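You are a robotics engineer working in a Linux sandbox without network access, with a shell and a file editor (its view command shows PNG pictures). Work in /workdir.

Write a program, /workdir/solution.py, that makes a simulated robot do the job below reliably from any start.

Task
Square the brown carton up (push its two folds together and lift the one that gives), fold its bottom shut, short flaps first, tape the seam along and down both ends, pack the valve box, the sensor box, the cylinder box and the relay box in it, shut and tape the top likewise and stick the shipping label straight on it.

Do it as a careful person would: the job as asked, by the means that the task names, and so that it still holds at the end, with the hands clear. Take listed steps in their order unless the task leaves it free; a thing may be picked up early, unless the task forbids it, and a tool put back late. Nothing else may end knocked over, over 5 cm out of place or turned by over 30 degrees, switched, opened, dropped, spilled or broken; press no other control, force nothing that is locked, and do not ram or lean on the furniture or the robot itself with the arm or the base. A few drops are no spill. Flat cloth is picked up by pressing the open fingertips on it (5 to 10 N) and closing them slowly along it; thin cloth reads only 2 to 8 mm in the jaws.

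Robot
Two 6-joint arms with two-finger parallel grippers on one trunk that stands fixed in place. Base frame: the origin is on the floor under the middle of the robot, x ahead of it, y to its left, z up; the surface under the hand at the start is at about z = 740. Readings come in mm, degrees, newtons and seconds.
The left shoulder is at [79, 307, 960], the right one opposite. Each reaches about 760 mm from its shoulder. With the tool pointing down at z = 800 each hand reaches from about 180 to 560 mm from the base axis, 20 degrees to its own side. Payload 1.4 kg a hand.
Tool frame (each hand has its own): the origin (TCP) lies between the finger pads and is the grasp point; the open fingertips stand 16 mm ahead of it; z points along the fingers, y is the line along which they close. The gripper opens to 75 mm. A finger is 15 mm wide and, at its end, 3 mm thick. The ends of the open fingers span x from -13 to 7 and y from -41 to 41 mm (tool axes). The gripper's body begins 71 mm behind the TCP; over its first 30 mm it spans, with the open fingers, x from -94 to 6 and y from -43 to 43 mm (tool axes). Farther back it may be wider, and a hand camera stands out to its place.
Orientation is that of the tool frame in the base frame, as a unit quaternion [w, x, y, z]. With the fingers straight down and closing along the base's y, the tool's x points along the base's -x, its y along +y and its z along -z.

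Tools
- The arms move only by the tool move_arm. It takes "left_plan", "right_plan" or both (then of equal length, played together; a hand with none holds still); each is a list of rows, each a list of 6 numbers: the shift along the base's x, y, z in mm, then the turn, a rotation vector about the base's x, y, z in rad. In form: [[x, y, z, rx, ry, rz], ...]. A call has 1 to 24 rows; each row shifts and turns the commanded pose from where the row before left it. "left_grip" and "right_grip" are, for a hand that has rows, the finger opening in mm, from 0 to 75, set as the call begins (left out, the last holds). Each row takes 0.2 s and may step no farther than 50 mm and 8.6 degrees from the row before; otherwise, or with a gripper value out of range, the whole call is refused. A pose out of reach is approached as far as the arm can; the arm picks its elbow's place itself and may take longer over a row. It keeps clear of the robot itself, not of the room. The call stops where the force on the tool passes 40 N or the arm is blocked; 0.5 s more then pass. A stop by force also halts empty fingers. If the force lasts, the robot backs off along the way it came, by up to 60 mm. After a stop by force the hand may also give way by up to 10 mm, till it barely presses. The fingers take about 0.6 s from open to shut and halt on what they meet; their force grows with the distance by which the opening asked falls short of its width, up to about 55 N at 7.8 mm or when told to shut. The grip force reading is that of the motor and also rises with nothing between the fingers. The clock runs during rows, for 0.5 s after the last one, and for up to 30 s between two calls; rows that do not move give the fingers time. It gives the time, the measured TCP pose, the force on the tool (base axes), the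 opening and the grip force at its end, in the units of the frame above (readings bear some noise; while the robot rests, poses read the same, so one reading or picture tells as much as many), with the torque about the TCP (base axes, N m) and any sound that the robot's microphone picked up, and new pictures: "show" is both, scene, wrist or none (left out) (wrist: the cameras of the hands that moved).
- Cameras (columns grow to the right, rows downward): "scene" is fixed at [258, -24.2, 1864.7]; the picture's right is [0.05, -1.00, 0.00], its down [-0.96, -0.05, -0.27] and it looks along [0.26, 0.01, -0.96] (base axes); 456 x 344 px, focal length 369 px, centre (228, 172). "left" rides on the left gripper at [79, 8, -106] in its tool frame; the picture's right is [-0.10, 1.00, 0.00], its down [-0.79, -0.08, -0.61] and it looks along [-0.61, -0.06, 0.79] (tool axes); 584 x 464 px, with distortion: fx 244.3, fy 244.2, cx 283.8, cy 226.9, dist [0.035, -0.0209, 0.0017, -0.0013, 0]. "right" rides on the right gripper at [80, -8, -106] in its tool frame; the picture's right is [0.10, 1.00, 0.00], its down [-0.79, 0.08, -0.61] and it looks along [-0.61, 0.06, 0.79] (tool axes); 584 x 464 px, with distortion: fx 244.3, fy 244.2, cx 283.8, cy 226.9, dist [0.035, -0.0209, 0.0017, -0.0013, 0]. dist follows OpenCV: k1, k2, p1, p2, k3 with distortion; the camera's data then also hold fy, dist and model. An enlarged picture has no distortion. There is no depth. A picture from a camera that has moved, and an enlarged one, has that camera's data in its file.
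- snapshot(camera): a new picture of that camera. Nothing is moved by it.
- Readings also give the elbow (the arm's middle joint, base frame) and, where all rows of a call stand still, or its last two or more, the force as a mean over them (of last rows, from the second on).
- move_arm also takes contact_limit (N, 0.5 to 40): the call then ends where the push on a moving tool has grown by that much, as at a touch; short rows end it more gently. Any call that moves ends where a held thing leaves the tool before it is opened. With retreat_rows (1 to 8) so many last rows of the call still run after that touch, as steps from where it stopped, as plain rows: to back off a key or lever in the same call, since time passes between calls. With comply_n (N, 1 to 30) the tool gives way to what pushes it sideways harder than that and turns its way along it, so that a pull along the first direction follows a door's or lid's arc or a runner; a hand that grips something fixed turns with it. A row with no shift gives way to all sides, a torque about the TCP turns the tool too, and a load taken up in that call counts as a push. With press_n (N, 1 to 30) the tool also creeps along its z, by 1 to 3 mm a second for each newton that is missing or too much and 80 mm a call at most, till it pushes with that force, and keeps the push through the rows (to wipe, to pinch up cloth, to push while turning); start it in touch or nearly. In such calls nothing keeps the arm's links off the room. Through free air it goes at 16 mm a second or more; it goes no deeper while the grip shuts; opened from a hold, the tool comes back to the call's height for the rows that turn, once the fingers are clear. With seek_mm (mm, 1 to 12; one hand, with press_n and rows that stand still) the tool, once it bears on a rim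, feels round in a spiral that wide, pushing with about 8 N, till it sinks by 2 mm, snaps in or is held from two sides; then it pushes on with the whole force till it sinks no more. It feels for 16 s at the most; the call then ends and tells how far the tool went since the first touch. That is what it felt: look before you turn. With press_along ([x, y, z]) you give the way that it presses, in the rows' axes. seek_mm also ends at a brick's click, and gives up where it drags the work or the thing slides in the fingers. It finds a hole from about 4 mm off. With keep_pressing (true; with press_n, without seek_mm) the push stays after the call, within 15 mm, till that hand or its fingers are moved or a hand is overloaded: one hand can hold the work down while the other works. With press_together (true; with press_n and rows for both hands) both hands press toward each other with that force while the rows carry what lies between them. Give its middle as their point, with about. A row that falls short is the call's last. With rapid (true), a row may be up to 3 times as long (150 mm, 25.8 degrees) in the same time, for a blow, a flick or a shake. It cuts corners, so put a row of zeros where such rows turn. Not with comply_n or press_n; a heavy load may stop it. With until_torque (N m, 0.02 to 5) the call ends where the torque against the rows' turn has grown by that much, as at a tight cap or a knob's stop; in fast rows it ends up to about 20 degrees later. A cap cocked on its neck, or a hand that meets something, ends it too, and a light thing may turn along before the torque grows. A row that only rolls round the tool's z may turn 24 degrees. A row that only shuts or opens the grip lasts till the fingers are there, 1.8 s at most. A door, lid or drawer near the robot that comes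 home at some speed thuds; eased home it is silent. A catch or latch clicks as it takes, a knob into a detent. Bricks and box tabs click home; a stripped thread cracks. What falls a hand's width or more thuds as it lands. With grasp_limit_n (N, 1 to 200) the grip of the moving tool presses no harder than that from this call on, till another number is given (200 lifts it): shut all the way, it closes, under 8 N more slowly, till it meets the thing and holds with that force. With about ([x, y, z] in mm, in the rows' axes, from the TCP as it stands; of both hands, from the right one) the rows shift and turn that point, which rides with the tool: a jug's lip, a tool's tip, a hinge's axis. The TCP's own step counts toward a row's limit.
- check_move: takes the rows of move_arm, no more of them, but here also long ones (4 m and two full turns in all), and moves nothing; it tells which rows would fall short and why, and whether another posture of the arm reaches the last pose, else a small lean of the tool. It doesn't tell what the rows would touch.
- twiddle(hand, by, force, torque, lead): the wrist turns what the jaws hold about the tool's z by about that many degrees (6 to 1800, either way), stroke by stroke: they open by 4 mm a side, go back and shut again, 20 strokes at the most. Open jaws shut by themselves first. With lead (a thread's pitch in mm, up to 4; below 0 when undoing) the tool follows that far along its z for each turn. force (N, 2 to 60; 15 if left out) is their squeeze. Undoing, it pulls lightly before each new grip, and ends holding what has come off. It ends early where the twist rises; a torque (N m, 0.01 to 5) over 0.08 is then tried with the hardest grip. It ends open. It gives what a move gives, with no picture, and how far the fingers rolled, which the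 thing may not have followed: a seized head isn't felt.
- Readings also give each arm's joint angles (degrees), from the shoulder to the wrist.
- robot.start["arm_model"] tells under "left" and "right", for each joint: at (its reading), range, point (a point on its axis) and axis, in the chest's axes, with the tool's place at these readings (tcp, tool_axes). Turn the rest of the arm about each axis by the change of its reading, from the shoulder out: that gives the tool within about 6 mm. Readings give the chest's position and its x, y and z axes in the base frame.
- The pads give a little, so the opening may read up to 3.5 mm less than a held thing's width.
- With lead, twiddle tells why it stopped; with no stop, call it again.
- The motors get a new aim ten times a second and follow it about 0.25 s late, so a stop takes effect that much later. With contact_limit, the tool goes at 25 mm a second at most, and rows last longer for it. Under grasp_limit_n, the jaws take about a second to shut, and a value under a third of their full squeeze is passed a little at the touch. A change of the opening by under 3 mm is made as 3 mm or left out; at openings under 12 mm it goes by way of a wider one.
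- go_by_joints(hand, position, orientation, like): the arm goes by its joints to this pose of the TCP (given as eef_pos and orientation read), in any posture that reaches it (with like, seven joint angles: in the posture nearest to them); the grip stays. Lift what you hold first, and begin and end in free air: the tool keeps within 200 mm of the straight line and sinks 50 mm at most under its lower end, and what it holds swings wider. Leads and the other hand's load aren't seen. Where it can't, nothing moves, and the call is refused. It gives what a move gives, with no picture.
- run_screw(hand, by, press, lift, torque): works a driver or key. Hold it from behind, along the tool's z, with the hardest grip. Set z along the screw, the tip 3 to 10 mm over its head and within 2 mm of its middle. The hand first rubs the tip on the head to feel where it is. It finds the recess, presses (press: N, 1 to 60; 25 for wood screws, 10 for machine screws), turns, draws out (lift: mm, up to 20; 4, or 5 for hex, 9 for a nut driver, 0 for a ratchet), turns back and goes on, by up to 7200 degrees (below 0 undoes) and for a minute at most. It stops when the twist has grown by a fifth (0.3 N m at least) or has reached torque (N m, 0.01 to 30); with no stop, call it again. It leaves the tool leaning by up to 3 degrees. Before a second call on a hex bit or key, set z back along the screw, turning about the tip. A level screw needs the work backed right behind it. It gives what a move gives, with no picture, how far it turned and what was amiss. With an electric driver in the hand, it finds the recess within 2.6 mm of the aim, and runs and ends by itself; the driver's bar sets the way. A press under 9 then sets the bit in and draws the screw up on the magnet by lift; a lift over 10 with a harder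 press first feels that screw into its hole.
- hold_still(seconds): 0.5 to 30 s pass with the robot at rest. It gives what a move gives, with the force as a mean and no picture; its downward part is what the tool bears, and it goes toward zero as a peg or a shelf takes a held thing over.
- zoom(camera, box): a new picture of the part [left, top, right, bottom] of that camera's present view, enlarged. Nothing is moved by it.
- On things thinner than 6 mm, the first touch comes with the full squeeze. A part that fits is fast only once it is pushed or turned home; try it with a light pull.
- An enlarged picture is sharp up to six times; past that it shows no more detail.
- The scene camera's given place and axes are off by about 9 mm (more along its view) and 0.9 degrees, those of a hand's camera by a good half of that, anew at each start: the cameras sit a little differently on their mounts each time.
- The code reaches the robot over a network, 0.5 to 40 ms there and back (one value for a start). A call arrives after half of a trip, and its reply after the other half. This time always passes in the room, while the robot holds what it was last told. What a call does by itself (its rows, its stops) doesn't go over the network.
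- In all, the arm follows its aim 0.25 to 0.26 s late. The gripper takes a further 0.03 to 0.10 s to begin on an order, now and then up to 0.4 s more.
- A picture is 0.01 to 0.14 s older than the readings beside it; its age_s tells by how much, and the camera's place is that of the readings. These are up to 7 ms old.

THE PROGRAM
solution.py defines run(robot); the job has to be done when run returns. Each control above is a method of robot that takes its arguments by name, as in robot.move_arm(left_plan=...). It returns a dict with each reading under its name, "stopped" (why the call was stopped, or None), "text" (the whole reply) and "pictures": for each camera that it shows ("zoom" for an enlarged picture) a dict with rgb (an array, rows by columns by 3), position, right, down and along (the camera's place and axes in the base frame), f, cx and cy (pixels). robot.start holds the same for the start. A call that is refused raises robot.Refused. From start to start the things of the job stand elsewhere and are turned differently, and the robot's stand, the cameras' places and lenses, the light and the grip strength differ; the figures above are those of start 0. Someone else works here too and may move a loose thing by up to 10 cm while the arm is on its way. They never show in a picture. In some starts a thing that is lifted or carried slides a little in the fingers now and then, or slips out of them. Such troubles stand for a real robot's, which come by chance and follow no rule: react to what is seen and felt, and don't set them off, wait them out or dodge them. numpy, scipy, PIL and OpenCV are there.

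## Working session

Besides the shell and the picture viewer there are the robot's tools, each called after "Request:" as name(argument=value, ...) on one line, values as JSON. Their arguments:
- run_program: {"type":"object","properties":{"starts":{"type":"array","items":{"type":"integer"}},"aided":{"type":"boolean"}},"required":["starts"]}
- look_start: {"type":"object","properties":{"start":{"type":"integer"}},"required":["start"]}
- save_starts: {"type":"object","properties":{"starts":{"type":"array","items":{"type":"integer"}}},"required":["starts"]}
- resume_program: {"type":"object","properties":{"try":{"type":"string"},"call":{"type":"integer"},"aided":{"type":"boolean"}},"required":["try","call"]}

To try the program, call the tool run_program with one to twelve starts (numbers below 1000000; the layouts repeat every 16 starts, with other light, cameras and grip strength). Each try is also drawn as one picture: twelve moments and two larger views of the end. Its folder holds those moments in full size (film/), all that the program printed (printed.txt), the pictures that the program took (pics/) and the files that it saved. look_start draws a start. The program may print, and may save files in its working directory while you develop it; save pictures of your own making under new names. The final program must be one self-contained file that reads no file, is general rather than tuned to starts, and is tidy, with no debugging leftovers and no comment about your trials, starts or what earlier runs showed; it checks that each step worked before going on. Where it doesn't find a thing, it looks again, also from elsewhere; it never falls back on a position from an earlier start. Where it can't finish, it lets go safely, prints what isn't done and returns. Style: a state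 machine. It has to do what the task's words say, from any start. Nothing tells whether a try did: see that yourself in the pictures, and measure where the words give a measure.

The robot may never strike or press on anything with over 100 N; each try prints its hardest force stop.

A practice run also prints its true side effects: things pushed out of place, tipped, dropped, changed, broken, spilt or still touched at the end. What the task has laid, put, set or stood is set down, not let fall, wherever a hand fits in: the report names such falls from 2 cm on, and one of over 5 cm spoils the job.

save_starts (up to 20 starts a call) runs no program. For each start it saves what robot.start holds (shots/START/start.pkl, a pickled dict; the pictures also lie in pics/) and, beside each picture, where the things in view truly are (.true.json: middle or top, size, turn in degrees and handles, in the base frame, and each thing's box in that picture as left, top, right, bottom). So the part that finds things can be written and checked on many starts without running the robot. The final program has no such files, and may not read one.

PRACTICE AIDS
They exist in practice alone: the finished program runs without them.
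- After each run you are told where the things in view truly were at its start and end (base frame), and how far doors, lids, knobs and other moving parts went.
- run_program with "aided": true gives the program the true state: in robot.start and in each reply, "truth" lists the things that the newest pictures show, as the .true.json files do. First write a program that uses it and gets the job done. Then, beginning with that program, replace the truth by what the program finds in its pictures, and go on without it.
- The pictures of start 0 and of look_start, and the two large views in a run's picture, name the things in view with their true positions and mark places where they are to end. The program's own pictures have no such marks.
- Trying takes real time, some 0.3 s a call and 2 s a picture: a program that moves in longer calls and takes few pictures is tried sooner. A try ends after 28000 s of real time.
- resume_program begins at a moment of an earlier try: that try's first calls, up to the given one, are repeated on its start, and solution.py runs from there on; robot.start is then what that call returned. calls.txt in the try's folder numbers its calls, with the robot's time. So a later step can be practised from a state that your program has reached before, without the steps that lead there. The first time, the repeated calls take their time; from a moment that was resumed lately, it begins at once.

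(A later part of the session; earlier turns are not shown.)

Request:
run_program(starts=[82,83,84,85,86,87,88,89,90,91,92,93])

```text
start 82: the program ran to its end; ended at 790 s after 546 calls; force stops 0; side effects: none; picture: runs/109_start82/film.png
truly, at the start (base frame, mm): brown carton middle [520.0, -205.0, 742.0], turned -90.0 degrees; valve box middle [633.0, 165.0, 758.0], turned -150.0 degrees; brown carton inside top [475.0, -205.0, 818.0], turned -90.0 degrees; sensor box middle [423.0, 197.0, 754.0], turned -33.0 degrees; cylinder box middle [495.0, 81.0, 756.0], turned 106.0 degrees; relay box middle [550.0, 277.0, 757.0], turned 53.0 degrees; shipping label middle [665.0, 10.0, 815.0], turned -90.0 degrees; brown carton left bottom flap middle [435.0, -170.0, 748.0], turned to 0.0 degrees (shut 90.0, open 0.0); brown carton front bottom flap middle [431.0, -205.0, 742.0], turned to 0.0 degrees (shut 90.0, open 0.0); brown carton back bottom flap middle [431.0, -355.0, 751.0], turned to 0.0 degrees (shut 90.0, open 0.0); brown carton left wall middle [520.0, -170.0, 748.0], turned to 2.0 degrees (shut 90.0, open 0.0); brown carton back wall middle [520.0, -355.0, 751.0], turned to 178.0 degrees (shut 90.0, open 0.0); brown carton left top flap middle [605.0, -170.0, 748.0], turned to 0.0 degrees (shut 90.0, open 0.0); brown carton front top flap middle [609.0, -205.0, 742.0], turned to 0.0 degrees (shut 90.0, open 0.0); brown carton back top flap middle [609.0, -355.0, 751.0], turned to 0.0 degrees (shut 90.0, open 0.0)
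truly, at the end (base frame, mm): brown carton middle [499.0, -108.0, 792.0], turned -49.0 degrees; shipping label middle [413.0, -189.0, 845.0], turned -139.0 degrees
truly, parts that move: brown carton left bottom flap turns from 90 (shut) to 0 (open) degrees: 0 at the start, 0 to 172 on the way, 89.7 at the end; brown carton front bottom flap turns from 90 (shut) to 0 (open) degrees: 0 at the start, -1.7 to 90.5 on the way, 90 at the end; brown carton back bottom flap turns from 90 (shut) to 0 (open) degrees: 0 at the start, -11.1 to 90.7 on the way, 90 at the end; brown carton left wall turns from 90 (shut) to 0 (open) degrees: 2 at the start, 2 to 135 on the way, 87.4 at the end; brown carton back wall turns from 90 (shut) to 0 (open) degrees: 178 at the start, 45 to 178 on the way, 92.6 at the end; brown carton left top flap turns from 90 (shut) to 0 (open) degrees: 0 at the start, 0 to 172 on the way, 100.1 at the end; brown carton front top flap turns from 90 (shut) to 0 (open) degrees: 0 at the start, -0.7 to 90.6 on the way, 90.5 at the end; brown carton back top flap turns from 90 (shut) to 0 (open) degrees: 0 at the start, -0.5 to 90.6 on the way, 90.4 at the end
all done

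start 83: the program ran to its end; ended at 782 s after 527 calls; force stops 0; side effects: none; picture: runs/109_start83/film.png
truly, at the start (base frame, mm): brown carton middle [312.0, -94.0, 742.0], turned -59.0 degrees; valve box middle [440.0, 136.0, 758.0], turned -11.0 degrees; brown carton inside top [274.0, -116.0, 818.0], turned -59.0 degrees; sensor box middle [572.0, 311.0, 754.0], turned 60.0 degrees; cylinder box middle [297.0, 167.0, 756.0], turned 171.0 degrees; relay box middle [479.0, 249.0, 757.0], turned 60.0 degrees; shipping label middle [566.0, 118.0, 815.0], turned -93.0 degrees; brown carton left wall middle [294.0, -63.0, 748.0], turned to 2.0 degrees (shut 90.0, open 0.0); brown carton left top flap middle [367.0, -20.0, 748.0], turned to 0.0 degrees (shut 90.0, open 0.0); brown carton front top flap middle [389.0, -48.0, 742.0], turned to 0.0 degrees (shut 90.0, open 0.0); brown carton left bottom flap middle [221.0, -106.0, 748.0], turned to 0.0 degrees (shut 90.0, open 0.0); brown carton front bottom flap middle [236.0, -139.0, 742.0], turned to 0.0 degrees (shut 90.0, open 0.0); brown carton back wall middle [388.0, -223.0, 751.0], turned to 178.0 degrees (shut 90.0, open 0.0); brown carton back top flap middle [465.0, -177.0, 751.0], turned to 0.0 degrees (shut 90.0, open 0.0); brown carton back bottom flap middle [312.0, -268.0, 751.0], turned to 0.0 degrees (shut 90.0, open 0.0); label feeder middle [597.0, 117.0, 777.0], turned -93.0 degrees
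truly, at the end (base frame, mm): brown carton middle [504.0, -102.0, 792.0], turned -51.0 degrees; shipping label middle [415.0, -180.0, 845.0], turned -141.0 degrees; red tape gun middle [420.0, -495.0, 769.0], turned 22.0 degrees
truly, parts that move: brown carton left wall turns from 90 (shut) to 0 (open) degrees: 2 at the start, 2 to 135 on the way, 87.4 at the end; brown carton left top flap turns from 90 (shut) to 0 (open) degrees: 0 at the start, 0 to 172 on the way, 98.4 at the end; brown carton front top flap turns from 90 (shut) to 0 (open) degrees: 0 at the start, -1 to 90.5 on the way, 90.5 at the end; brown carton left bottom flap turns from 90 (shut) to 0 (open) degrees: 0 at the start, 0 to 172 on the way, 89.7 at the end; brown carton front bottom flap turns from 90 (shut) to 0 (open) degrees: 0 at the start, 0 to 90.5 on the way, 90 at the end; brown carton back wall turns from 90 (shut) to 0 (open) degrees: 178 at the start, 45 to 178 on the way, 92.6 at the end; brown carton back top flap turns from 90 (shut) to 0 (open) degrees: 0 at the start, -0.9 to 90.6 on the way, 90.4 at the end; brown carton back bottom flap turns from 90 (shut) to 0 (open) degrees: 0 at the start, -10.5 to 90.6 on the way, 90 at the end
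all done

start 84: the program ran to its end; ended at 845 s after 576 calls; force stops 0; side effects: none; picture: runs/109_start84/film.png
truly, at the start (base frame, mm): brown carton middle [497.0, -312.0, 742.0], turned -100.0 degrees; valve box middle [637.0, 125.0, 758.0], turned -9.0 degrees; brown carton inside top [453.0, -304.0, 818.0], turned -100.0 degrees; sensor box middle [434.0, -104.0, 754.0], turned 175.0 degrees; cylinder box middle [419.0, 43.0, 756.0], turned 44.0 degrees; relay box middle [402.0, 166.0, 757.0], turned -60.0 degrees; shipping label middle [535.0, -37.0, 815.0], turned -102.0 degrees; brown carton front bottom flap middle [409.0, -297.0, 742.0], turned to 0.0 degrees (shut 90.0, open 0.0); brown carton left bottom flap middle [419.0, -263.0, 748.0], turned to 0.0 degrees (shut 90.0, open 0.0); brown carton back bottom flap middle [383.0, -444.0, 751.0], turned to 0.0 degrees (shut 90.0, open 0.0); brown carton left wall middle [503.0, -278.0, 748.0], turned to 2.0 degrees (shut 90.0, open 0.0); brown carton back wall middle [470.0, -460.0, 751.0], turned to 178.0 degrees (shut 90.0, open 0.0); brown carton left top flap middle [586.0, -293.0, 748.0], turned to 0.0 degrees (shut 90.0, open 0.0); brown carton front top flap middle [584.0, -328.0, 742.0], turned to 0.0 degrees (shut 90.0, open 0.0); brown carton back top flap middle [557.0, -476.0, 751.0], turned to 0.0 degrees (shut 90.0, open 0.0); label feeder middle [565.0, -43.0, 777.0], turned -102.0 degrees
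truly, at the end (base frame, mm): brown carton middle [486.0, -125.0, 792.0], turned -52.0 degrees; valve box middle [388.0, -209.0, 765.0], turned 128.0 degrees; shipping label middle [393.0, -200.0, 845.0], turned -142.0 degrees
truly, parts that move: brown carton front bottom flap turns from 90 (shut) to 0 (open) degrees: 0 at the start, -1 to 90.6 on the way, 90 at the end; brown carton left bottom flap turns from 90 (shut) to 0 (open) degrees: 0 at the start, 0 to 172 on the way, 89.7 at the end; brown carton back bottom flap turns from 90 (shut) to 0 (open) degrees: 0 at the start, -10.1 to 90.9 on the way, 90 at the end; brown carton left wall turns from 90 (shut) to 0 (open) degrees: 2 at the start, 2 to 135 on the way, 87.4 at the end; brown carton back wall turns from 90 (shut) to 0 (open) degrees: 178 at the start, 45 to 178 on the way, 92.6 at the end; brown carton left top flap turns from 90 (shut) to 0 (open) degrees: 0 at the start, 0 to 172 on the way, 100.3 at the end; brown carton front top flap turns from 90 (shut) to 0 (open) degrees: 0 at the start, -0.7 to 90.6 on the way, 90.5 at the end; brown carton back top flap turns from 90 (shut) to 0 (open) degrees: 0 at the start, -0.1 to 90.6 on the way, 90.4 at the end
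fetch_gun: the arm was stopped (stopped in row 6 (right hand): the held thing left the tool; the commanded pose is now the measured one)
all done

start 85: the program ran to its end; ended at 798 s after 529 calls; force stops 0; side effects: none; picture: runs/109_start85/film.png
truly, at the start (base frame, mm): brown carton middle [420.0, -105.0, 742.0], turned -90.0 degrees; valve box middle [462.0, 112.0, 758.0], turned 30.0 degrees; brown carton inside top [375.0, -105.0, 818.0], turned -90.0 degrees; sensor box middle [295.0, 196.0, 754.0], turned 174.0 degrees; cylinder box middle [303.0, 260.0, 756.0], turned 0.0 degrees; relay box middle [389.0, 335.0, 757.0], turned -121.0 degrees; shipping label middle [565.0, 110.0, 815.0], turned -90.0 degrees; brown carton left bottom flap middle [335.0, -70.0, 748.0], turned to 0.0 degrees (shut 90.0, open 0.0); brown carton front bottom flap middle [331.0, -105.0, 742.0], turned to 0.0 degrees (shut 90.0, open 0.0); brown carton back bottom flap middle [331.0, -255.0, 751.0], turned to 0.0 degrees (shut 90.0, open 0.0); brown carton left wall middle [420.0, -70.0, 748.0], turned to 2.0 degrees (shut 90.0, open 0.0); label feeder middle [596.0, 110.0, 777.0], turned -90.0 degrees; brown carton back wall middle [420.0, -255.0, 751.0], turned to 178.0 degrees (shut 90.0, open 0.0); brown carton left top flap middle [505.0, -70.0, 748.0], turned to 0.0 degrees (shut 90.0, open 0.0); brown carton front top flap middle [509.0, -105.0, 742.0], turned to 0.0 degrees (shut 90.0, open 0.0); brown carton back top flap middle [509.0, -255.0, 751.0], turned to 0.0 degrees (shut 90.0, open 0.0)
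truly, at the end (base frame, mm): brown carton middle [511.0, -96.0, 792.0], turned -49.0 degrees; shipping label middle [424.0, -178.0, 845.0], turned -138.0 degrees
truly, parts that move: brown carton left bottom flap turns from 90 (shut) to 0 (open) degrees: 0 at the start, 0 to 172 on the way, 89.7 at the end; brown carton front bottom flap turns from 90 (shut) to 0 (open) degrees: 0 at the start, -1.4 to 90.5 on the way, 90 at the end; brown carton back bottom flap turns from 90 (shut) to 0 (open) degrees: 0 at the start, -11.1 to 90.7 on the way, 90 at the end; brown carton left wall turns from 90 (shut) to 0 (open) degrees: 2 at the start, 2 to 135 on the way, 87.4 at the end; brown carton back wall turns from 90 (shut) to 0 (open) degrees: 178 at the start, 45 to 178 on the way, 92.6 at the end; brown carton left top flap turns from 90 (shut) to 0 (open) degrees: 0 at the start, 0 to 172 on the way, 98.8 at the end; brown carton front top flap turns from 90 (shut) to 0 (open) degrees: 0 at the start, -1.1 to 90.5 on the way, 90.5 at the end; brown carton back top flap turns from 90 (shut) to 0 (open) degrees: 0 at the start, -0.2 to 90.6 on the way, 90.4 at the end
all done

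start 86: the program ran to its end; ended at 822 s after 567 calls; force stops 0; side effects: none; picture: runs/109_start86/film.png
truly, at the start (base frame, mm): brown carton middle [420.0, -305.0, 742.0], turned -90.0 degrees; valve box middle [594.0, 38.0, 758.0], turned -134.0 degrees; brown carton inside top [375.0, -305.0, 818.0], turned -90.0 degrees; sensor box middle [478.0, -114.0, 754.0], turned 33.0 degrees; cylinder box middle [332.0, 37.0, 756.0], turned -138.0 degrees; relay box middle [344.0, -75.0, 757.0], turned -103.0 degrees; shipping label middle [565.0, -90.0, 815.0], turned -90.0 degrees; brown carton left bottom flap middle [335.0, -270.0, 748.0], turned to 0.0 degrees (shut 90.0, open 0.0); brown carton front bottom flap middle [331.0, -305.0, 742.0], turned to 0.0 degrees (shut 90.0, open 0.0); brown carton back bottom flap middle [331.0, -455.0, 751.0], turned to 0.0 degrees (shut 90.0, open 0.0); brown carton left wall middle [420.0, -270.0, 748.0], turned to 2.0 degrees (shut 90.0, open 0.0); brown carton back wall middle [420.0, -455.0, 751.0], turned to 178.0 degrees (shut 90.0, open 0.0); brown carton left top flap middle [505.0, -270.0, 748.0], turned to 0.0 degrees (shut 90.0, open 0.0); brown carton front top flap middle [509.0, -305.0, 742.0], turned to 0.0 degrees (shut 90.0, open 0.0); brown carton back top flap middle [509.0, -455.0, 751.0], turned to 0.0 degrees (shut 90.0, open 0.0); red scrap tray middle [470.0, 650.0, 752.0], turned -90.0 degrees
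truly, at the end (base frame, mm): brown carton middle [493.0, -140.0, 792.0], turned -54.0 degrees; shipping label middle [397.0, -215.0, 845.0], turned -143.0 degrees; red scrap tray middle [470.0, 650.0, 752.0], turned -90.0 degrees; red tape gun middle [475.0, -692.0, 769.0], turned 10.0 degrees
truly, parts that move: brown carton left bottom flap turns from 90 (shut) to 0 (open) degrees: 0 at the start, 0 to 172 on the way, 89.7 at the end; brown carton front bottom flap turns from 90 (shut) to 0 (open) degrees: 0 at the start, -1.9 to 90.6 on the way, 90 at the end; brown carton back bottom flap turns from 90 (shut) to 0 (open) degrees: 0 at the start, -11.4 to 90.6 on the way, 90 at the end; brown carton left wall turns from 90 (shut) to 0 (open) degrees: 2 at the start, 2 to 135 on the way, 87.4 at the end; brown carton back wall turns from 90 (shut) to 0 (open) degrees: 178 at the start, 45 to 178 on the way, 92.6 at the end; brown carton left top flap turns from 90 (shut) to 0 (open) degrees: 0 at the start, 0 to 172 on the way, 97.5 at the end; brown carton front top flap turns from 90 (shut) to 0 (open) degrees: 0 at the start, -1.5 to 90.5 on the way, 90.4 at the end; brown carton back top flap turns from 90 (shut) to 0 (open) degrees: 0 at the start, -0.3 to 90.6 on the way, 90.4 at the end
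all done

start 87: the program ran to its end; ended at 832 s after 582 calls; force stops 0; side effects: none; picture: runs/109_start87/film.png
truly, at the start (base frame, mm): brown carton middle [547.0, -290.0, 742.0], turned -105.0 degrees; valve box middle [527.0, 158.0, 758.0], turned -95.0 degrees; brown carton inside top [504.0, -278.0, 818.0], turned -105.0 degrees; sensor box middle [637.0, -102.0, 754.0], turned 167.0 degrees; cylinder box middle [498.0, 29.0, 756.0], turned 55.0 degrees; relay box middle [664.0, 148.0, 757.0], turned 91.0 degrees; shipping label middle [740.0, -58.0, 815.0], turned -75.0 degrees; brown carton front bottom flap middle [461.0, -266.0, 742.0], turned to 0.0 degrees (shut 90.0, open 0.0); brown carton left bottom flap middle [474.0, -234.0, 748.0], turned to 0.0 degrees (shut 90.0, open 0.0); brown carton back bottom flap middle [421.0, -411.0, 751.0], turned to 0.0 degrees (shut 90.0, open 0.0); brown carton left wall middle [556.0, -256.0, 748.0], turned to 2.0 degrees (shut 90.0, open 0.0); brown carton back wall middle [507.0, -434.0, 751.0], turned to 178.0 degrees (shut 90.0, open 0.0); brown carton left top flap middle [638.0, -279.0, 748.0], turned to 0.0 degrees (shut 90.0, open 0.0); brown carton front top flap middle [632.0, -314.0, 742.0], turned to 0.0 degrees (shut 90.0, open 0.0); brown carton back top flap middle [592.0, -458.0, 751.0], turned to 0.0 degrees (shut 90.0, open 0.0)
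truly, at the end (base frame, mm): brown carton middle [518.0, -96.0, 792.0], turned -49.0 degrees; shipping label middle [431.0, -175.0, 845.0], turned -138.0 degrees
truly, parts that move: brown carton front bottom flap turns from 90 (shut) to 0 (open) degrees: 0 at the start, -2 to 90.6 on the way, 90 at the end; brown carton left bottom flap turns from 90 (shut) to 0 (open) degrees: 0 at the start, 0 to 172 on the way, 89.7 at the end; brown carton back bottom flap turns from 90 (shut) to 0 (open) degrees: 0 at the start, -10 to 90.8 on the way, 90 at the end; brown carton left wall turns from 90 (shut) to 0 (open) degrees: 2 at the start, 2 to 135 on the way, 87.4 at the end; brown carton back wall turns from 90 (shut) to 0 (open) degrees: 178 at the start, 45 to 178 on the way, 92.6 at the end; brown carton left top flap turns from 90 (shut) to 0 (open) degrees: 0 at the start, 0 to 172 on the way, 99.9 at the end; brown carton front top flap turns from 90 (shut) to 0 (open) degrees: 0 at the start, -0.5 to 90.6 on the way, 90.5 at the end; brown carton back top flap turns from 90 (shut) to 0 (open) degrees: 0 at the start, -0.6 to 90.6 on the way, 90.4 at the end
all done

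start 88: the program ran to its end; ended at 1072 s after 706 calls; force stops 0; side effects: none; picture: runs/109_start88/film.png
truly, at the start (base frame, mm): brown carton middle [520.0, -205.0, 742.0], turned -90.0 degrees; valve box middle [675.0, 183.0, 758.0], turned -8.0 degrees; brown carton inside top [475.0, -205.0, 818.0], turned -90.0 degrees; sensor box middle [573.0, -12.0, 754.0], turned -66.0 degrees; cylinder box middle [459.0, 126.0, 756.0], turned 84.0 degrees; relay box middle [384.0, -9.0, 757.0], turned -151.0 degrees; shipping label middle [665.0, 10.0, 815.0], turned -90.0 degrees; brown carton left bottom flap middle [435.0, -170.0, 748.0], turned to 0.0 degrees (shut 90.0, open 0.0); brown carton front bottom flap middle [431.0, -205.0, 742.0], turned to 0.0 degrees (shut 90.0, open 0.0); brown carton back bottom flap middle [431.0, -355.0, 751.0], turned to 0.0 degrees (shut 90.0, open 0.0); brown carton left wall middle [520.0, -170.0, 748.0], turned to 2.0 degrees (shut 90.0, open 0.0); brown carton back wall middle [520.0, -355.0, 751.0], turned to 178.0 degrees (shut 90.0, open 0.0); brown carton left top flap middle [605.0, -170.0, 748.0], turned to 0.0 degrees (shut 90.0, open 0.0); brown carton front top flap middle [609.0, -205.0, 742.0], turned to 0.0 degrees (shut 90.0, open 0.0); brown carton back top flap middle [609.0, -355.0, 751.0], turned to 0.0 degrees (shut 90.0, open 0.0)
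truly, at the end (base frame, mm): brown carton middle [505.0, -102.0, 792.0], turned -47.0 degrees; shipping label middle [420.0, -185.0, 845.0], turned -137.0 degrees
truly, parts that move: brown carton left bottom flap turns from 90 (shut) to 0 (open) degrees: 0 at the start, 0 to 172 on the way, 89.7 at the end; brown carton front bottom flap turns from 90 (shut) to 0 (open) degrees: 0 at the start, -1.4 to 90.7 on the way, 90 at the end; brown carton back bottom flap turns from 90 (shut) to 0 (open) degrees: 0 at the start, -10.9 to 90.6 on the way, 90 at the end; brown carton left wall turns from 90 (shut) to 0 (open) degrees: 2 at the start, 2 to 135 on the way, 87.4 at the end; brown carton back wall turns from 90 (shut) to 0 (open) degrees: 178 at the start, 45 to 178 on the way, 92.6 at the end; brown carton left top flap turns from 90 (shut) to 0 (open) degrees: 0 at the start, 0 to 172 on the way, 98.7 at the end; brown carton front top flap turns from 90 (shut) to 0 (open) degrees: 0 at the start, -0.4 to 90.6 on the way, 90.5 at the end; brown carton back top flap turns from 90 (shut) to 0 (open) degrees: 0 at the start, -1.1 to 90.6 on the way, 90.5 at the end
slide: the arm was stopped (stopped in row 1 (left hand): the held thing left the tool; the commanded pose is now the measured one)
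not done: bottom taped

start 89: the program ran to its end; ended at 830 s after 581 calls; force stops 0; side effects: none; picture: runs/109_start89/film.png
truly, at the start (base frame, mm): brown carton middle [477.0, -153.0, 742.0], turned -82.0 degrees; valve box middle [434.0, 100.0, 758.0], turned -23.0 degrees; brown carton inside top [433.0, -159.0, 818.0], turned -82.0 degrees; sensor box middle [338.0, -15.0, 754.0], turned 172.0 degrees; cylinder box middle [312.0, 83.0, 756.0], turned 41.0 degrees; relay box middle [551.0, 118.0, 757.0], turned -96.0 degrees; shipping label middle [624.0, 10.0, 815.0], turned -102.0 degrees; brown carton left bottom flap middle [388.0, -130.0, 748.0], turned to 0.0 degrees (shut 90.0, open 0.0); brown carton front bottom flap middle [389.0, -165.0, 742.0], turned to 0.0 degrees (shut 90.0, open 0.0); brown carton left wall middle [472.0, -118.0, 748.0], turned to 2.0 degrees (shut 90.0, open 0.0); brown carton back bottom flap middle [410.0, -314.0, 751.0], turned to 0.0 degrees (shut 90.0, open 0.0); brown carton back wall middle [498.0, -302.0, 751.0], turned to 178.0 degrees (shut 90.0, open 0.0); brown carton left top flap middle [556.0, -107.0, 748.0], turned to 0.0 degrees (shut 90.0, open 0.0); brown carton front top flap middle [565.0, -141.0, 742.0], turned to 0.0 degrees (shut 90.0, open 0.0); label feeder middle [655.0, 3.0, 777.0], turned -102.0 degrees; brown carton back top flap middle [586.0, -289.0, 751.0], turned to 0.0 degrees (shut 90.0, open 0.0)
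truly, at the end (base frame, mm): brown carton middle [501.0, -103.0, 792.0], turned -48.0 degrees; shipping label middle [418.0, -187.0, 845.0], turned -138.0 degrees
truly, parts that move: brown carton left bottom flap turns from 90 (shut) to 0 (open) degrees: 0 at the start, 0 to 172 on the way, 89.7 at the end; brown carton front bottom flap turns from 90 (shut) to 0 (open) degrees: 0 at the start, -0.9 to 90.5 on the way, 90 at the end; brown carton left wall turns from 90 (shut) to 0 (open) degrees: 2 at the start, 2 to 135 on the way, 87.4 at the end; brown carton back bottom flap turns from 90 (shut) to 0 (open) degrees: 0 at the start, -10.5 to 90.8 on the way, 90 at the end; brown carton back wall turns from 90 (shut) to 0 (open) degrees: 178 at the start, 45 to 178 on the way, 92.6 at the end; brown carton left top flap turns from 90 (shut) to 0 (open) degrees: 0 at the start, 0 to 172 on the way, 98.3 at the end; brown carton front top flap turns from 90 (shut) to 0 (open) degrees: 0 at the start, -1.6 to 90.5 on the way, 90.5 at the end; brown carton back top flap turns from 90 (shut) to 0 (open) degrees: 0 at the start, -0.7 to 90.6 on the way, 90.4 at the end
slide: the grip missed the cylinder box
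fetch_gun: the arm was stopped (stopped in row 4 (right hand): the held thing left the tool; the commanded pose is now the measured one)
all done

start 90: the program ran to its end; ended at 851 s after 572 calls; force stops 0; side effects: none; picture: runs/109_start90/film.png
truly, at the start (base frame, mm): brown carton middle [560.0, -212.0, 742.0], turned -106.0 degrees; valve box middle [432.0, 139.0, 758.0], turned -137.0 degrees; brown carton inside top [517.0, -200.0, 818.0], turned -106.0 degrees; sensor box middle [579.0, 6.0, 754.0], turned 105.0 degrees; cylinder box middle [382.0, -46.0, 756.0], turned -121.0 degrees; relay box middle [477.0, 41.0, 757.0], turned 133.0 degrees; shipping label middle [712.0, -17.0, 815.0], turned -110.0 degrees; brown carton back bottom flap middle [432.0, -331.0, 751.0], turned to 0.0 degrees (shut 90.0, open 0.0); brown carton front bottom flap middle [474.0, -187.0, 742.0], turned to 0.0 degrees (shut 90.0, open 0.0); brown carton back wall middle [518.0, -356.0, 751.0], turned to 178.0 degrees (shut 90.0, open 0.0); brown carton left bottom flap middle [488.0, -155.0, 748.0], turned to 0.0 degrees (shut 90.0, open 0.0); brown carton left wall middle [569.0, -179.0, 748.0], turned to 2.0 degrees (shut 90.0, open 0.0); brown carton back top flap middle [603.0, -381.0, 751.0], turned to 0.0 degrees (shut 90.0, open 0.0); brown carton front top flap middle [645.0, -237.0, 742.0], turned to 0.0 degrees (shut 90.0, open 0.0); brown carton left top flap middle [651.0, -202.0, 748.0], turned to 0.0 degrees (shut 90.0, open 0.0)
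truly, at the end (base frame, mm): brown carton middle [511.0, -108.0, 792.0], turned -52.0 degrees; shipping label middle [421.0, -182.0, 845.0], turned -141.0 degrees
truly, parts that move: brown carton back bottom flap turns from 90 (shut) to 0 (open) degrees: 0 at the start, -10.1 to 90.6 on the way, 90 at the end; brown carton front bottom flap turns from 90 (shut) to 0 (open) degrees: 0 at the start, -1.3 to 90.7 on the way, 90 at the end; brown carton back wall turns from 90 (shut) to 0 (open) degrees: 178 at the start, 45 to 178 on the way, 92.6 at the end; brown carton left bottom flap turns from 90 (shut) to 0 (open) degrees: 0 at the start, 0 to 172 on the way, 89.7 at the end; brown carton left wall turns from 90 (shut) to 0 (open) degrees: 2 at the start, 2 to 135 on the way, 87.4 at the end; brown carton back top flap turns from 90 (shut) to 0 (open) degrees: 0 at the start, -0.6 to 90.6 on the way, 90.4 at the end; brown carton front top flap turns from 90 (shut) to 0 (open) degrees: 0 at the start, -1 to 90.5 on the way, 90.5 at the end; brown carton left top flap turns from 90 (shut) to 0 (open) degrees: 0 at the start, 0 to 172 on the way, 98.5 at the end
all done

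start 91: the program ran to its end; ended at 836 s after 559 calls; force stops 0; side effects: none; picture: runs/109_start91/film.png
truly, at the start (base frame, mm): brown carton middle [431.0, -118.0, 742.0], turned -95.0 degrees; valve box middle [247.0, -40.0, 758.0], turned -88.0 degrees; brown carton inside top [387.0, -114.0, 818.0], turned -95.0 degrees; sensor box middle [334.0, 163.0, 754.0], turned -155.0 degrees; cylinder box middle [325.0, 285.0, 756.0], turned -54.0 degrees; relay box middle [586.0, 253.0, 757.0], turned -60.0 degrees; shipping label middle [450.0, 108.0, 815.0], turned -115.0 degrees; label feeder middle [478.0, 95.0, 777.0], turned -115.0 degrees; brown carton left bottom flap middle [350.0, -75.0, 748.0], turned to 0.0 degrees (shut 90.0, open 0.0); brown carton front bottom flap middle [343.0, -110.0, 742.0], turned to 0.0 degrees (shut 90.0, open 0.0); brown carton left wall middle [435.0, -83.0, 748.0], turned to 2.0 degrees (shut 90.0, open 0.0); brown carton back bottom flap middle [329.0, -259.0, 751.0], turned to 0.0 degrees (shut 90.0, open 0.0); brown carton back wall middle [417.0, -267.0, 751.0], turned to 178.0 degrees (shut 90.0, open 0.0); brown carton left top flap middle [519.0, -91.0, 748.0], turned to 0.0 degrees (shut 90.0, open 0.0); brown carton front top flap middle [520.0, -127.0, 742.0], turned to 0.0 degrees (shut 90.0, open 0.0); brown carton back top flap middle [505.0, -276.0, 751.0], turned to 0.0 degrees (shut 90.0, open 0.0)
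truly, at the end (base frame, mm): brown carton middle [501.0, -94.0, 792.0], turned -51.0 degrees; shipping label middle [409.0, -169.0, 845.0], turned -140.0 degrees; label feeder middle [478.0, 95.0, 777.0], turned -115.0 degrees
truly, parts that move: brown carton left bottom flap turns from 90 (shut) to 0 (open) degrees: 0 at the start, 0 to 172 on the way, 89.7 at the end; brown carton front bottom flap turns from 90 (shut) to 0 (open) degrees: 0 at the start, -0.2 to 90.5 on the way, 90 at the end; brown carton left wall turns from 90 (shut) to 0 (open) degrees: 2 at the start, 2 to 135 on the way, 87.4 at the end; brown carton back bottom flap turns from 90 (shut) to 0 (open) degrees: 0 at the start, -11.2 to 90.6 on the way, 90 at the end; brown carton back wall turns from 90 (shut) to 0 (open) degrees: 178 at the start, 45 to 178 on the way, 92.6 at the end; brown carton left top flap turns from 90 (shut) to 0 (open) degrees: 0 at the start, 0 to 172 on the way, 99.4 at the end; brown carton front top flap turns from 90 (shut) to 0 (open) degrees: 0 at the start, -1.1 to 90.6 on the way, 90.5 at the end; brown carton back top flap turns from 90 (shut) to 0 (open) degrees: 0 at the start, 0 to 90.6 on the way, 90.4 at the end
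square: the carton did not give
all done

start 92: the program ran to its end; ended at 817 s after 549 calls; force stops 0; side effects: none; picture: runs/109_start92/film.png
truly, at the start (base frame, mm): valve box middle [367.0, -83.0, 758.0], turned 2.0 degrees; brown carton inside top [493.0, -249.0, 818.0], turned -103.0 degrees; sensor box middle [655.0, 177.0, 754.0], turned -132.0 degrees; cylinder box middle [367.0, 45.0, 756.0], turned 129.0 degrees; relay box middle [461.0, 177.0, 757.0], turned 39.0 degrees; shipping label middle [497.0, -13.0, 815.0], turned -59.0 degrees; brown carton front bottom flap middle [450.0, -239.0, 742.0], turned to 0.0 degrees (shut 90.0, open 0.0); brown carton left bottom flap middle [462.0, -206.0, 748.0], turned to 0.0 degrees (shut 90.0, open 0.0); brown carton back bottom flap middle [415.0, -385.0, 751.0], turned to 0.0 degrees (shut 90.0, open 0.0); brown carton right bottom flap middle [411.0, -420.0, 744.0], turned to -0.0 degrees (shut 90.0, open 0.0); label feeder middle [524.0, 3.0, 777.0], turned -59.0 degrees; brown carton left wall middle [545.0, -225.0, 748.0], turned to 2.0 degrees (shut 90.0, open 0.0); brown carton back wall middle [502.0, -405.0, 751.0], turned to 178.0 degrees (shut 90.0, open 0.0); brown carton left top flap middle [627.0, -245.0, 748.0], turned to 0.0 degrees (shut 90.0, open 0.0); brown carton front top flap middle [623.0, -280.0, 742.0], turned to 0.0 degrees (shut 90.0, open 0.0); brown carton back top flap middle [588.0, -426.0, 751.0], turned to 0.0 degrees (shut 90.0, open 0.0)
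truly, at the end (base frame, mm): brown carton middle [493.0, -144.0, 792.0], turned -52.0 degrees; shipping label middle [407.0, -214.0, 845.0], turned -138.0 degrees
truly, parts that move: brown carton front bottom flap turns from 90 (shut) to 0 (open) degrees: 0 at the start, -0.5 to 90.5 on the way, 90 at the end; brown carton left bottom flap turns from 90 (shut) to 0 (open) degrees: 0 at the start, 0 to 172 on the way, 89.7 at the end; brown carton back bottom flap turns from 90 (shut) to 0 (open) degrees: 0 at the start, -10.3 to 90.6 on the way, 90 at the end; brown carton right bottom flap turns from 90 (shut) to 0 (open) degrees: -0 at the start, -0 to 172 on the way, 89.7 at the end; brown carton left wall turns from 90 (shut) to 0 (open) degrees: 2 at the start, 2 to 135 on the way, 87.4 at the end; brown carton back wall turns from 90 (shut) to 0 (open) degrees: 178 at the start, 45 to 178 on the way, 92.6 at the end; brown carton left top flap turns from 90 (shut) to 0 (open) degrees: 0 at the start, 0 to 172 on the way, 99.1 at the end; brown carton front top flap turns from 90 (shut) to 0 (open) degrees: 0 at the start, -1 to 90.6 on the way, 90.5 at the end
all done

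start 93: the program ran to its end; ended at 794 s after 542 calls; force stops 0; side effects: none; picture: runs/109_start93/film.png
truly, at the start (base frame, mm): brown carton middle [471.0, -189.0, 742.0], turned -73.0 degrees; valve box middle [549.0, 4.0, 758.0], turned -11.0 degrees; brown carton inside top [428.0, -202.0, 818.0], turned -73.0 degrees; sensor box middle [665.0, 247.0, 754.0], turned -51.0 degrees; cylinder box middle [437.0, 79.0, 756.0], turned 7.0 degrees; relay box middle [439.0, 222.0, 757.0], turned -39.0 degrees; shipping label middle [682.0, 13.0, 815.0], turned -89.0 degrees; brown carton left bottom flap middle [379.0, -180.0, 748.0], turned to 0.0 degrees (shut 90.0, open 0.0); brown carton front bottom flap middle [386.0, -215.0, 742.0], turned to 0.0 degrees (shut 90.0, open 0.0); brown carton left wall middle [461.0, -156.0, 748.0], turned to 2.0 degrees (shut 90.0, open 0.0); brown carton left top flap middle [542.0, -131.0, 748.0], turned to 0.0 degrees (shut 90.0, open 0.0); brown carton back bottom flap middle [429.0, -359.0, 751.0], turned to 0.0 degrees (shut 90.0, open 0.0); brown carton front top flap middle [556.0, -163.0, 742.0], turned to 0.0 degrees (shut 90.0, open 0.0); brown carton back wall middle [514.0, -333.0, 751.0], turned to 178.0 degrees (shut 90.0, open 0.0); brown carton back top flap middle [599.0, -307.0, 751.0], turned to 0.0 degrees (shut 90.0, open 0.0)
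truly, at the end (base frame, mm): brown carton middle [502.0, -104.0, 792.0], turned -49.0 degrees; shipping label middle [414.0, -185.0, 845.0], turned -139.0 degrees
truly, parts that move: brown carton left bottom flap turns from 90 (shut) to 0 (open) degrees: 0 at the start, 0 to 172 on the way, 89.7 at the end; brown carton front bottom flap turns from 90 (shut) to 0 (open) degrees: 0 at the start, -0.1 to 90.5 on the way, 90 at the end; brown carton left wall turns from 90 (shut) to 0 (open) degrees: 2 at the start, 2 to 135 on the way, 87.4 at the end; brown carton left top flap turns from 90 (shut) to 0 (open) degrees: 0 at the start, 0 to 172 on the way, 99.5 at the end; brown carton back bottom flap turns from 90 (shut) to 0 (open) degrees: 0 at the start, -11.6 to 90.8 on the way, 90 at the end; brown carton front top flap turns from 90 (shut) to 0 (open) degrees: 0 at the start, -0.4 to 90.6 on the way, 90.5 at the end; brown carton back wall turns from 90 (shut) to 0 (open) degrees: 178 at the start, 45 to 178 on the way, 92.6 at the end; brown carton back top flap turns from 90 (shut) to 0 (open) degrees: 0 at the start, -0.7 to 90.6 on the way, 90.4 at the end
all done
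```

```bash
cd /workdir && cmp solution.py cand_109.py && echo same; ls runs | tail -15; cat runs/109_start88/printed.txt; ls runs/109_start88 runs/109_start88/pics | head -120
```

```text
same
106_start80
107_start75
108_start75
109_start82
109_start83
109_start84
109_start85
109_start86
109_start87
109_start88
109_start89
109_start90
109_start91
109_start92
109_start93
slide: the arm was stopped (stopped in row 1 (left hand): the held thing left the tool; the commanded pose is now the measured one)
not done: bottom taped
runs/109_start88:
calls.txt
film
film.png
pics
printed.txt
solution.py

runs/109_start88/pics:
000_left.json
000_left.png
000_right.json
000_right.png
000_scene.json
000_scene.png
002_scene.json
002_scene.png
003_scene.json
003_scene.png
004_scene.json
004_scene.png
005_scene.json
005_scene.png
009_zoom.json
009_zoom.png
010_left.json
010_left.png
025_zoom.json
025_zoom.png
026_left.json
026_left.png
039_scene.json
039_scene.png
040_left.json
040_left.png
041_right.json
041_right.png
046_scene.json
046_scene.png
047_scene.json
047_scene.png
052_zoom.json
052_zoom.png
053_left.json
053_left.png
070_zoom.json
070_zoom.png
071_left.json
071_left.png
085_zoom.json
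085_zoom.png
086_right.json
086_right.png
090_scene.json
090_scene.png
093_zoom.json
093_zoom.png
094_left.json
094_left.png
095_right.json
095_right.png
108_scene.json
108_scene.png
112_zoom.json
112_zoom.png
113_left.json
113_left.png
123_scene.json
123_scene.png
126_zoom.json
126_zoom.png
127_left.json
127_left.png
128_right.json
128_right.png
143_zoom.json
143_zoom.png
144_right.json
144_right.png
145_left.json
145_left.png
149_zoom.json
149_zoom.png
150_right.json
150_right.png
151_left.json
151_left.png
168_zoom.json
168_zoom.png
169_right.json
169_right.png
179_zoom.json
179_zoom.png
180_right.json
180_right.png
191_zoom.json
191_zoom.png
192_left.json
192_left.png
193_right.json
193_right.png
221_scene.json
221_scene.png
225_zoom.json
225_zoom.png
226_right.json
226_right.png
234_zoom.json
234_zoom.png
235_left.json
235_left.png
243_zoom.json
243_zoom.png
244_left.json
244_left.png
245_right.json
245_right.png
256_zoom.json
256_zoom.png
257_right.json
```

View /workdir/runs/109_start88/film.png

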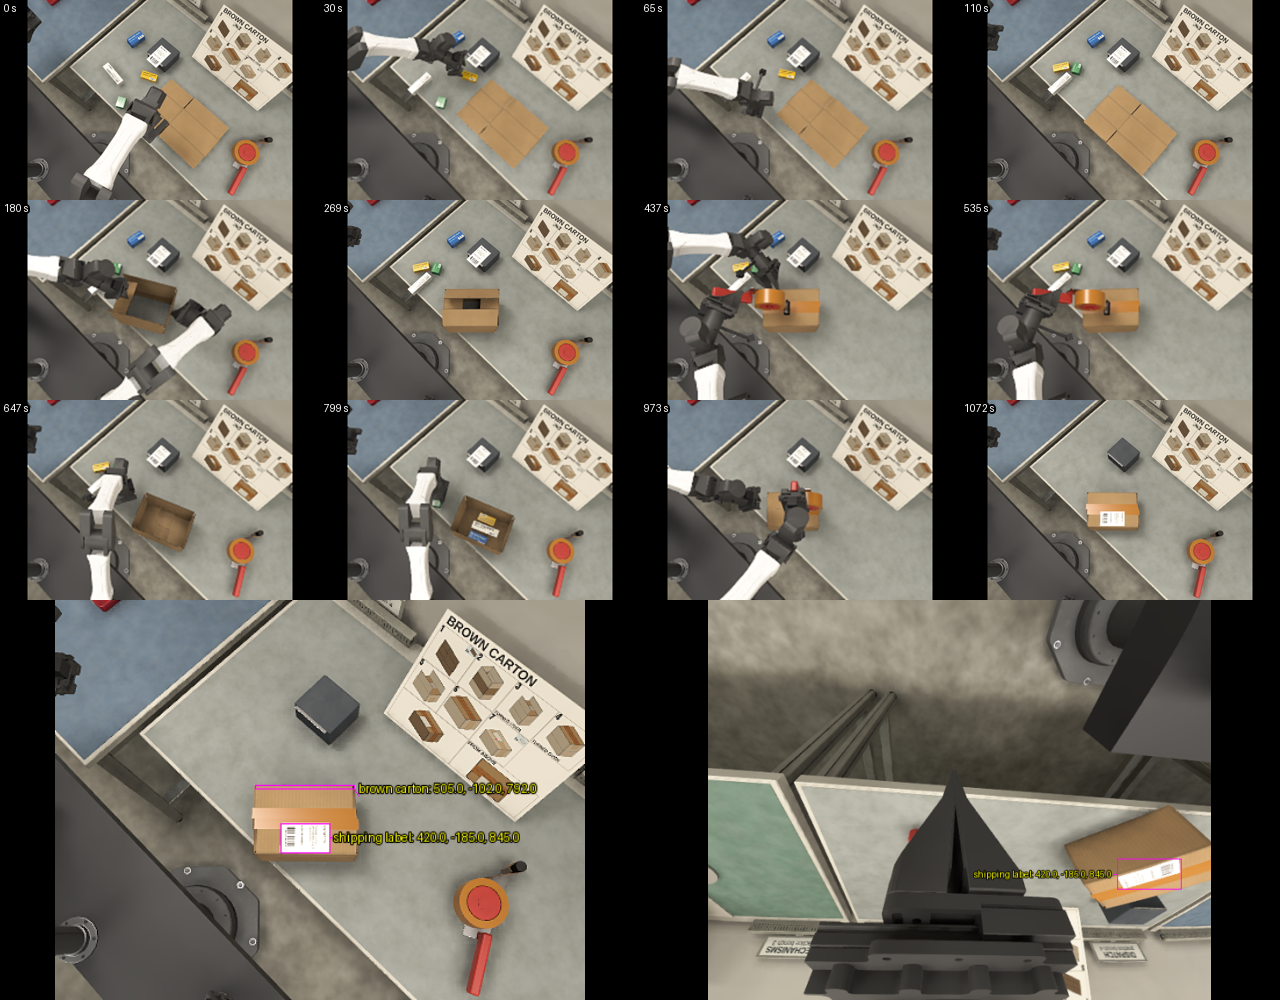

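```bash
cd /workdir && grep -n "def bare" -A110 src/f_eyes.py | head -170; grep -n "def check_tape" -B60 -A50 src/g_job.py
```

```text
457:    def bare(self, camera, points):
458-        """How many of these points on the tape's way show in the camera's last picture, neither redder nor glossier than the card beside them."""
459-        view = self.latest[camera]
460-        hidden = view.hidden(self.arms.offset)
461-
462-        def mean(channel, acrosses):
463-            pixels = view.project(apply(self.world.carton.lid(), np.array(points)[:, None] + np.outer(acrosses, NEAR)))[0]
464-            return np.ma.masked_invalid(sample(np.where(hidden, np.nan, np.log(view.rgb[..., channel] + 0.01)), pixels, outside=np.nan)).mean(1)
465-        red, green = (mean(k, [*range(-17, -6, 2), *range(7, 18, 2)]) - mean(k, [*range(-42, -31, 2), *range(32, 43, 2)]) for k in (0, 1))
466-        self.score = np.ma.concatenate([red - green, red])
467-        return ((red - green < 0.04) & (red < 0.15)).filled(False).sum()
468-
469-    def tape_on_seam(self):
470-        return self.bare("scene", [(along, 0, 0) for along in range(-100, 101, 20)]) < 2
471-
472-    def tape_on_end(self, hand):
473-        return not self.bare(hand, [(SIDE[hand] * END, 0, -down) for down in (13, 30, 48)])
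575-        return self.fetch_gun
576-
577-    def roll(self, moments, mm=12, trim=ZERO):
578-        """Drives the gun through these moments; tells whether its roller got there."""
579-        self.arms.move({"right": placed(pose(trim), taping(self.carton, self.gun.grasp, moments).ways()["right"])}, mm=mm, degrees=4)
580-        return norm(self.arms.lag("right") - trim) < 28
581-
582-    def steer(self, moments):
583-        """Rolls along the seam, aiming off by what the soft arm falls short."""
584-        trim = ZERO
585-        for moment in moments:
586-            require(self.roll([moment], 10, trim), "the roller left the seam")
587-            trim = np.clip(0.3 * trim + 0.7 * self.arms.lag("right"), -12, 12) * (1, 1, 0)
588-
589-    def hold_flaps_shut(self):
590-        """Gives the way by which the left hand then comes off them."""
591-        arms, carton = self.arms, self.carton
592-        above, halfway, shut = self.approach(holding_shut, carton)["left"]
593-        sprung = carton.flap("front", self.end) < 72
594-        if sprung:
595-            arms.move({"left": halfway}, mm=12)
596-        arms.move({"left": [shut] if sprung else [shut.pose, shut]}, mm=10, grip={"left": 30})
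597-        arms.wait()
598-        if abs(arms.lag("left")[2]) > 15 or arms.opening("left") > 34:
599-            self.state = self.fold_long_flaps
600-            raise Trouble("the flaps do not shut")
601-        carton.set_flaps(LONG, self.end, 90)
602-        return [shut.pose, shifted(above.pose, 60 * carton.T[:3, 0])]
603-
604-    def tape(self):
605-        arms, carton, gun = self.arms, self.carton, self.gun
606-        if not gun.hand:
607-            return self.fetch_gun
608-        off_the_flaps = self.hold_flaps_shut()
609-        self.mover.travel({"right": taping(carton, gun.grasp, UP_AND_OVER).ways()["right"][0].pose})
610-        require(not self.eyes.look([carton, gun], SIDE), "lost sight of the tape gun or the carton")
611-        self.check_hold(gun)
612-        self.roll(UP_AND_OVER[:1])
613-        require(self.roll(UP_AND_OVER[1:], 9) and "rip" in arms.heard, "no tape came off the roll")
614-        self.steer(TO_THE_MIDDLE)
615-        carton.taped |= {self.end}
616-        arms.move({"left": off_the_flaps}, mm=25)
617-        self.mover.travel({"left": self.parked["left"]})
618-        self.roll(LEAN_FORWARD)
619-        self.eyes.look([carton], ["right"])
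620-        steady = self.approach(steadying, carton, gun.grasp)["left"]
621-        arms.move({"left": steady[1:]}, mm=15)
622-        self.steer(ON_TO_THE_END)
623-        self.roll(OVER_THE_EDGE, 7)
624-        for farther in (6, 12, 18, 24):
625-            if arms.lag("right")[2] < -4:  # the roller still sits on the edge
626-                self.roll(OVER_THE_EDGE[-1:], 7, farther * (carton.T[:3, 0] - UP / 4))
627-        went_down = self.roll(DOWN_THE_END, 7)
628-        self.roll(CUT + AWAY, 12)
629-        arms.move({"left": steady[1::-1]}, mm=20)
630-        self.mover.travel({"left": self.parked["left"]})
631-        self.roll(OFF, 25)
632-        require(went_down, "the tape did not go down the second end")
633-        return self.check_tape
634-
635:    def check_tape(self):
636-        """Tapes anew unless tape shows along the seam and down both ends; if that stays in doubt and the flaps hold, it goes on at last."""
637-        carton = self.carton
638-        if self.gun.hand:
639-            self.put_back(self.gun)
640-        self.find(carton)
641-        if min(carton.flap(wall, self.end) for wall in LONG) < 80:
642-            return self.fetch_gun
643-        on_seam = self.eyes.tape_on_seam()
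644-        strokes = {hand: stroke for hand in SIDE if self.mover.can(stroke := viewing_end(carton, hand))}
645-        self.go({hand: stroke.ways(self.mover.choose(stroke))[hand][0].pose for hand, stroke in strokes.items()}, dict.fromkeys(SIDE, 75))
646-        require(not self.eyes.look([carton], strokes), "the carton is not where it was")
647-        if on_seam and all(map(self.eyes.tape_on_end, strokes)):
648-            self.done.add("top taped" if self.end == TOP else "bottom taped")
649-        elif self.visits[self.step] < 3:
650-            return self.fetch_gun
651-        return self.peel_label if self.end == TOP else self.turn_over
652-
653-    def return_gun(self):
654-        self.find(self.gun)
655-        if self.gun.edge:
656-            self.lay_gun_flat()
657-        elif not self.gun.at_home:
658-            self.relocate(self.gun, spots_near(self.gun.home), ["right"])
659-        else:
660-            self.done.add("tape gun put back")
661-            return None
662-        return self.return_gun
663-
664-    # ---- packing
665-
666-    def carry(self, spot, roll):
667-        carton = self.carton
668-        ways = self.approach(carrying, carton, spot, roll)
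669-        self.arms.move(piece(ways, 1, 3), mm=12)
670-        apart = (self.arms.tip("left") - self.arms.tip("right")) @ carton.T[:3, 0]
671-        require(abs(apart - 2 * END) < 22, "the hands missed the carton's ends")
672-        self.arms.move(piece(ways, 3), mm=16, degrees=7.6)
673-        self.spot, carton.T = spot, self.on_spot(spot, carton.quarters + roll).T
674-        require(not self.eyes.look([carton], SIDE), "the carton did not come along")
675-
676-    def turn_over(self):
677-        if self.carton.quarters == 0:
678-            self.end, self.folded, self.creased = TOP, set(), set()
679-            return self.pack
680-        self.carry(self.packing_spot if self.carton.quarters == 3 else self.standing_spot, 1)
681-        return self.turn_over
682-
683-    def pack(self):
684-        box = next((box for box in self.world.boxes if box not in self.packed), None)
685-        if not box:
```

```bash
cd /workdir && ls runs/109_start88/pics/*.png | sed 's/.*\///' | tr '\n' ' '; cat pm.py
```

```text
000_left.png 000_right.png 000_scene.png 002_scene.png 003_scene.png 004_scene.png 005_scene.png 009_zoom.png 010_left.png 025_zoom.png 026_left.png 039_scene.png 040_left.png 041_right.png 046_scene.png 047_scene.png 052_zoom.png 053_left.png 070_zoom.png 071_left.png 085_zoom.png 086_right.png 090_scene.png 093_zoom.png 094_left.png 095_right.png 108_scene.png 112_zoom.png 113_left.png 123_scene.png 126_zoom.png 127_left.png 128_right.png 143_zoom.png 144_right.png 145_left.png 149_zoom.png 150_right.png 151_left.png 168_zoom.png 169_right.png 179_zoom.png 180_right.png 191_zoom.png 192_left.png 193_right.png 221_scene.png 225_zoom.png 226_right.png 234_zoom.png 235_left.png 243_zoom.png 244_left.png 245_right.png 256_zoom.png 257_right.png 260_zoom.png 261_left.png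 282_scene.png 286_zoom.png 287_left.png 288_right.png 291_zoom.png 292_right.png 300_zoom.png 301_left.png 307_zoom.png 308_left.png 309_right.png 320_zoom.png 321_right.png 325_zoom.png 326_left.png 346_scene.png 350_zoom.png 351_left.png 352_right.png 355_zoom.png 356_right.png 362_zoom.png 363_left.png 370_zoom.png 371_left.png 372_right.png 383_zoom.png 384_right.png 387_zoom.png 388_left.png 409_scene.png 413_zoom.png 414_left.png 415_right.png 418_zoom.png 419_left.png 420_right.png 425_zoom.png 426_left.png 427_right.png 430_zoom.png 431_left.png 432_right.png 437_zoom.png 438_left.png 439_right.png 443_zoom.png 444_left.png 456_zoom.png 457_right.png 465_zoom.png 466_right.png 473_zoom.png 474_right.png 478_zoom.png 479_left.png 492_zoom.png 493_right.png 500_zoom.png 501_right.png 509_zoom.png 510_right.png 513_zoom.png 514_right.png 521_zoom.png 522_right.png 530_zoom.png 531_right.png 535_zoom.png 536_left.png 549_zoom.png 550_right.png 558_zoom.png 559_right.png 566_zoom.png 567_right.png 570_zoom.png 571_left.png 572_right.png 586_zoom.png 587_right.png 588_left.png 604_zoom.png 605_right.png 613_zoom.png 614_right.png 620_zoom.png 621_right.png 624_zoom.png 625_right.png 634_zoom.png 635_left.png 636_right.png 663_scene.png 667_zoom.png 668_right.png 675_zoom.png 676_left.png 684_zoom.png 685_left.png 686_right.png 697_zoom.png 698_right.png 701_zoom.png 702_left.png 721_scene.png 725_zoom.png 726_left.png 727_right.png 731_zoom.png 732_left.png 736_zoom.png 739_zoom.png 740_left.png 741_right.png 749_zoom.png 750_right.png 754_scene.png 755_zoom.png 756_scene.png import sys
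from PIL import Image, ImageDraw
run=sys.argv[1]; cols=int(sys.argv[2]); names=sys.argv[3:]
ims=[]
for n in names:
    im=Image.open(f'runs/{run}/pics/{n}.png').convert('RGB')
    im=im.resize((480,int(480*im.height/im.width)))
    ImageDraw.Draw(im).text((4,4),n,fill=(255,255,0))
    ims.append(im)
H=max(i.height for i in ims); rows=(len(ims)+cols-1)//cols
o=Image.new('RGB',(480*cols,H*rows))
for k,im in enumerate(ims): o.paste(im,(480*(k%cols),H*(k//cols)))
o.save('v/a.png')
```

```bash
cd /workdir && ./py pm.py 109_start88 4 282_scene 286_zoom 287_left 288_right 346_scene 350_zoom 351_left 352_right 409_scene 413_zoom 414_left 415_right
```

```text
(no output)
```

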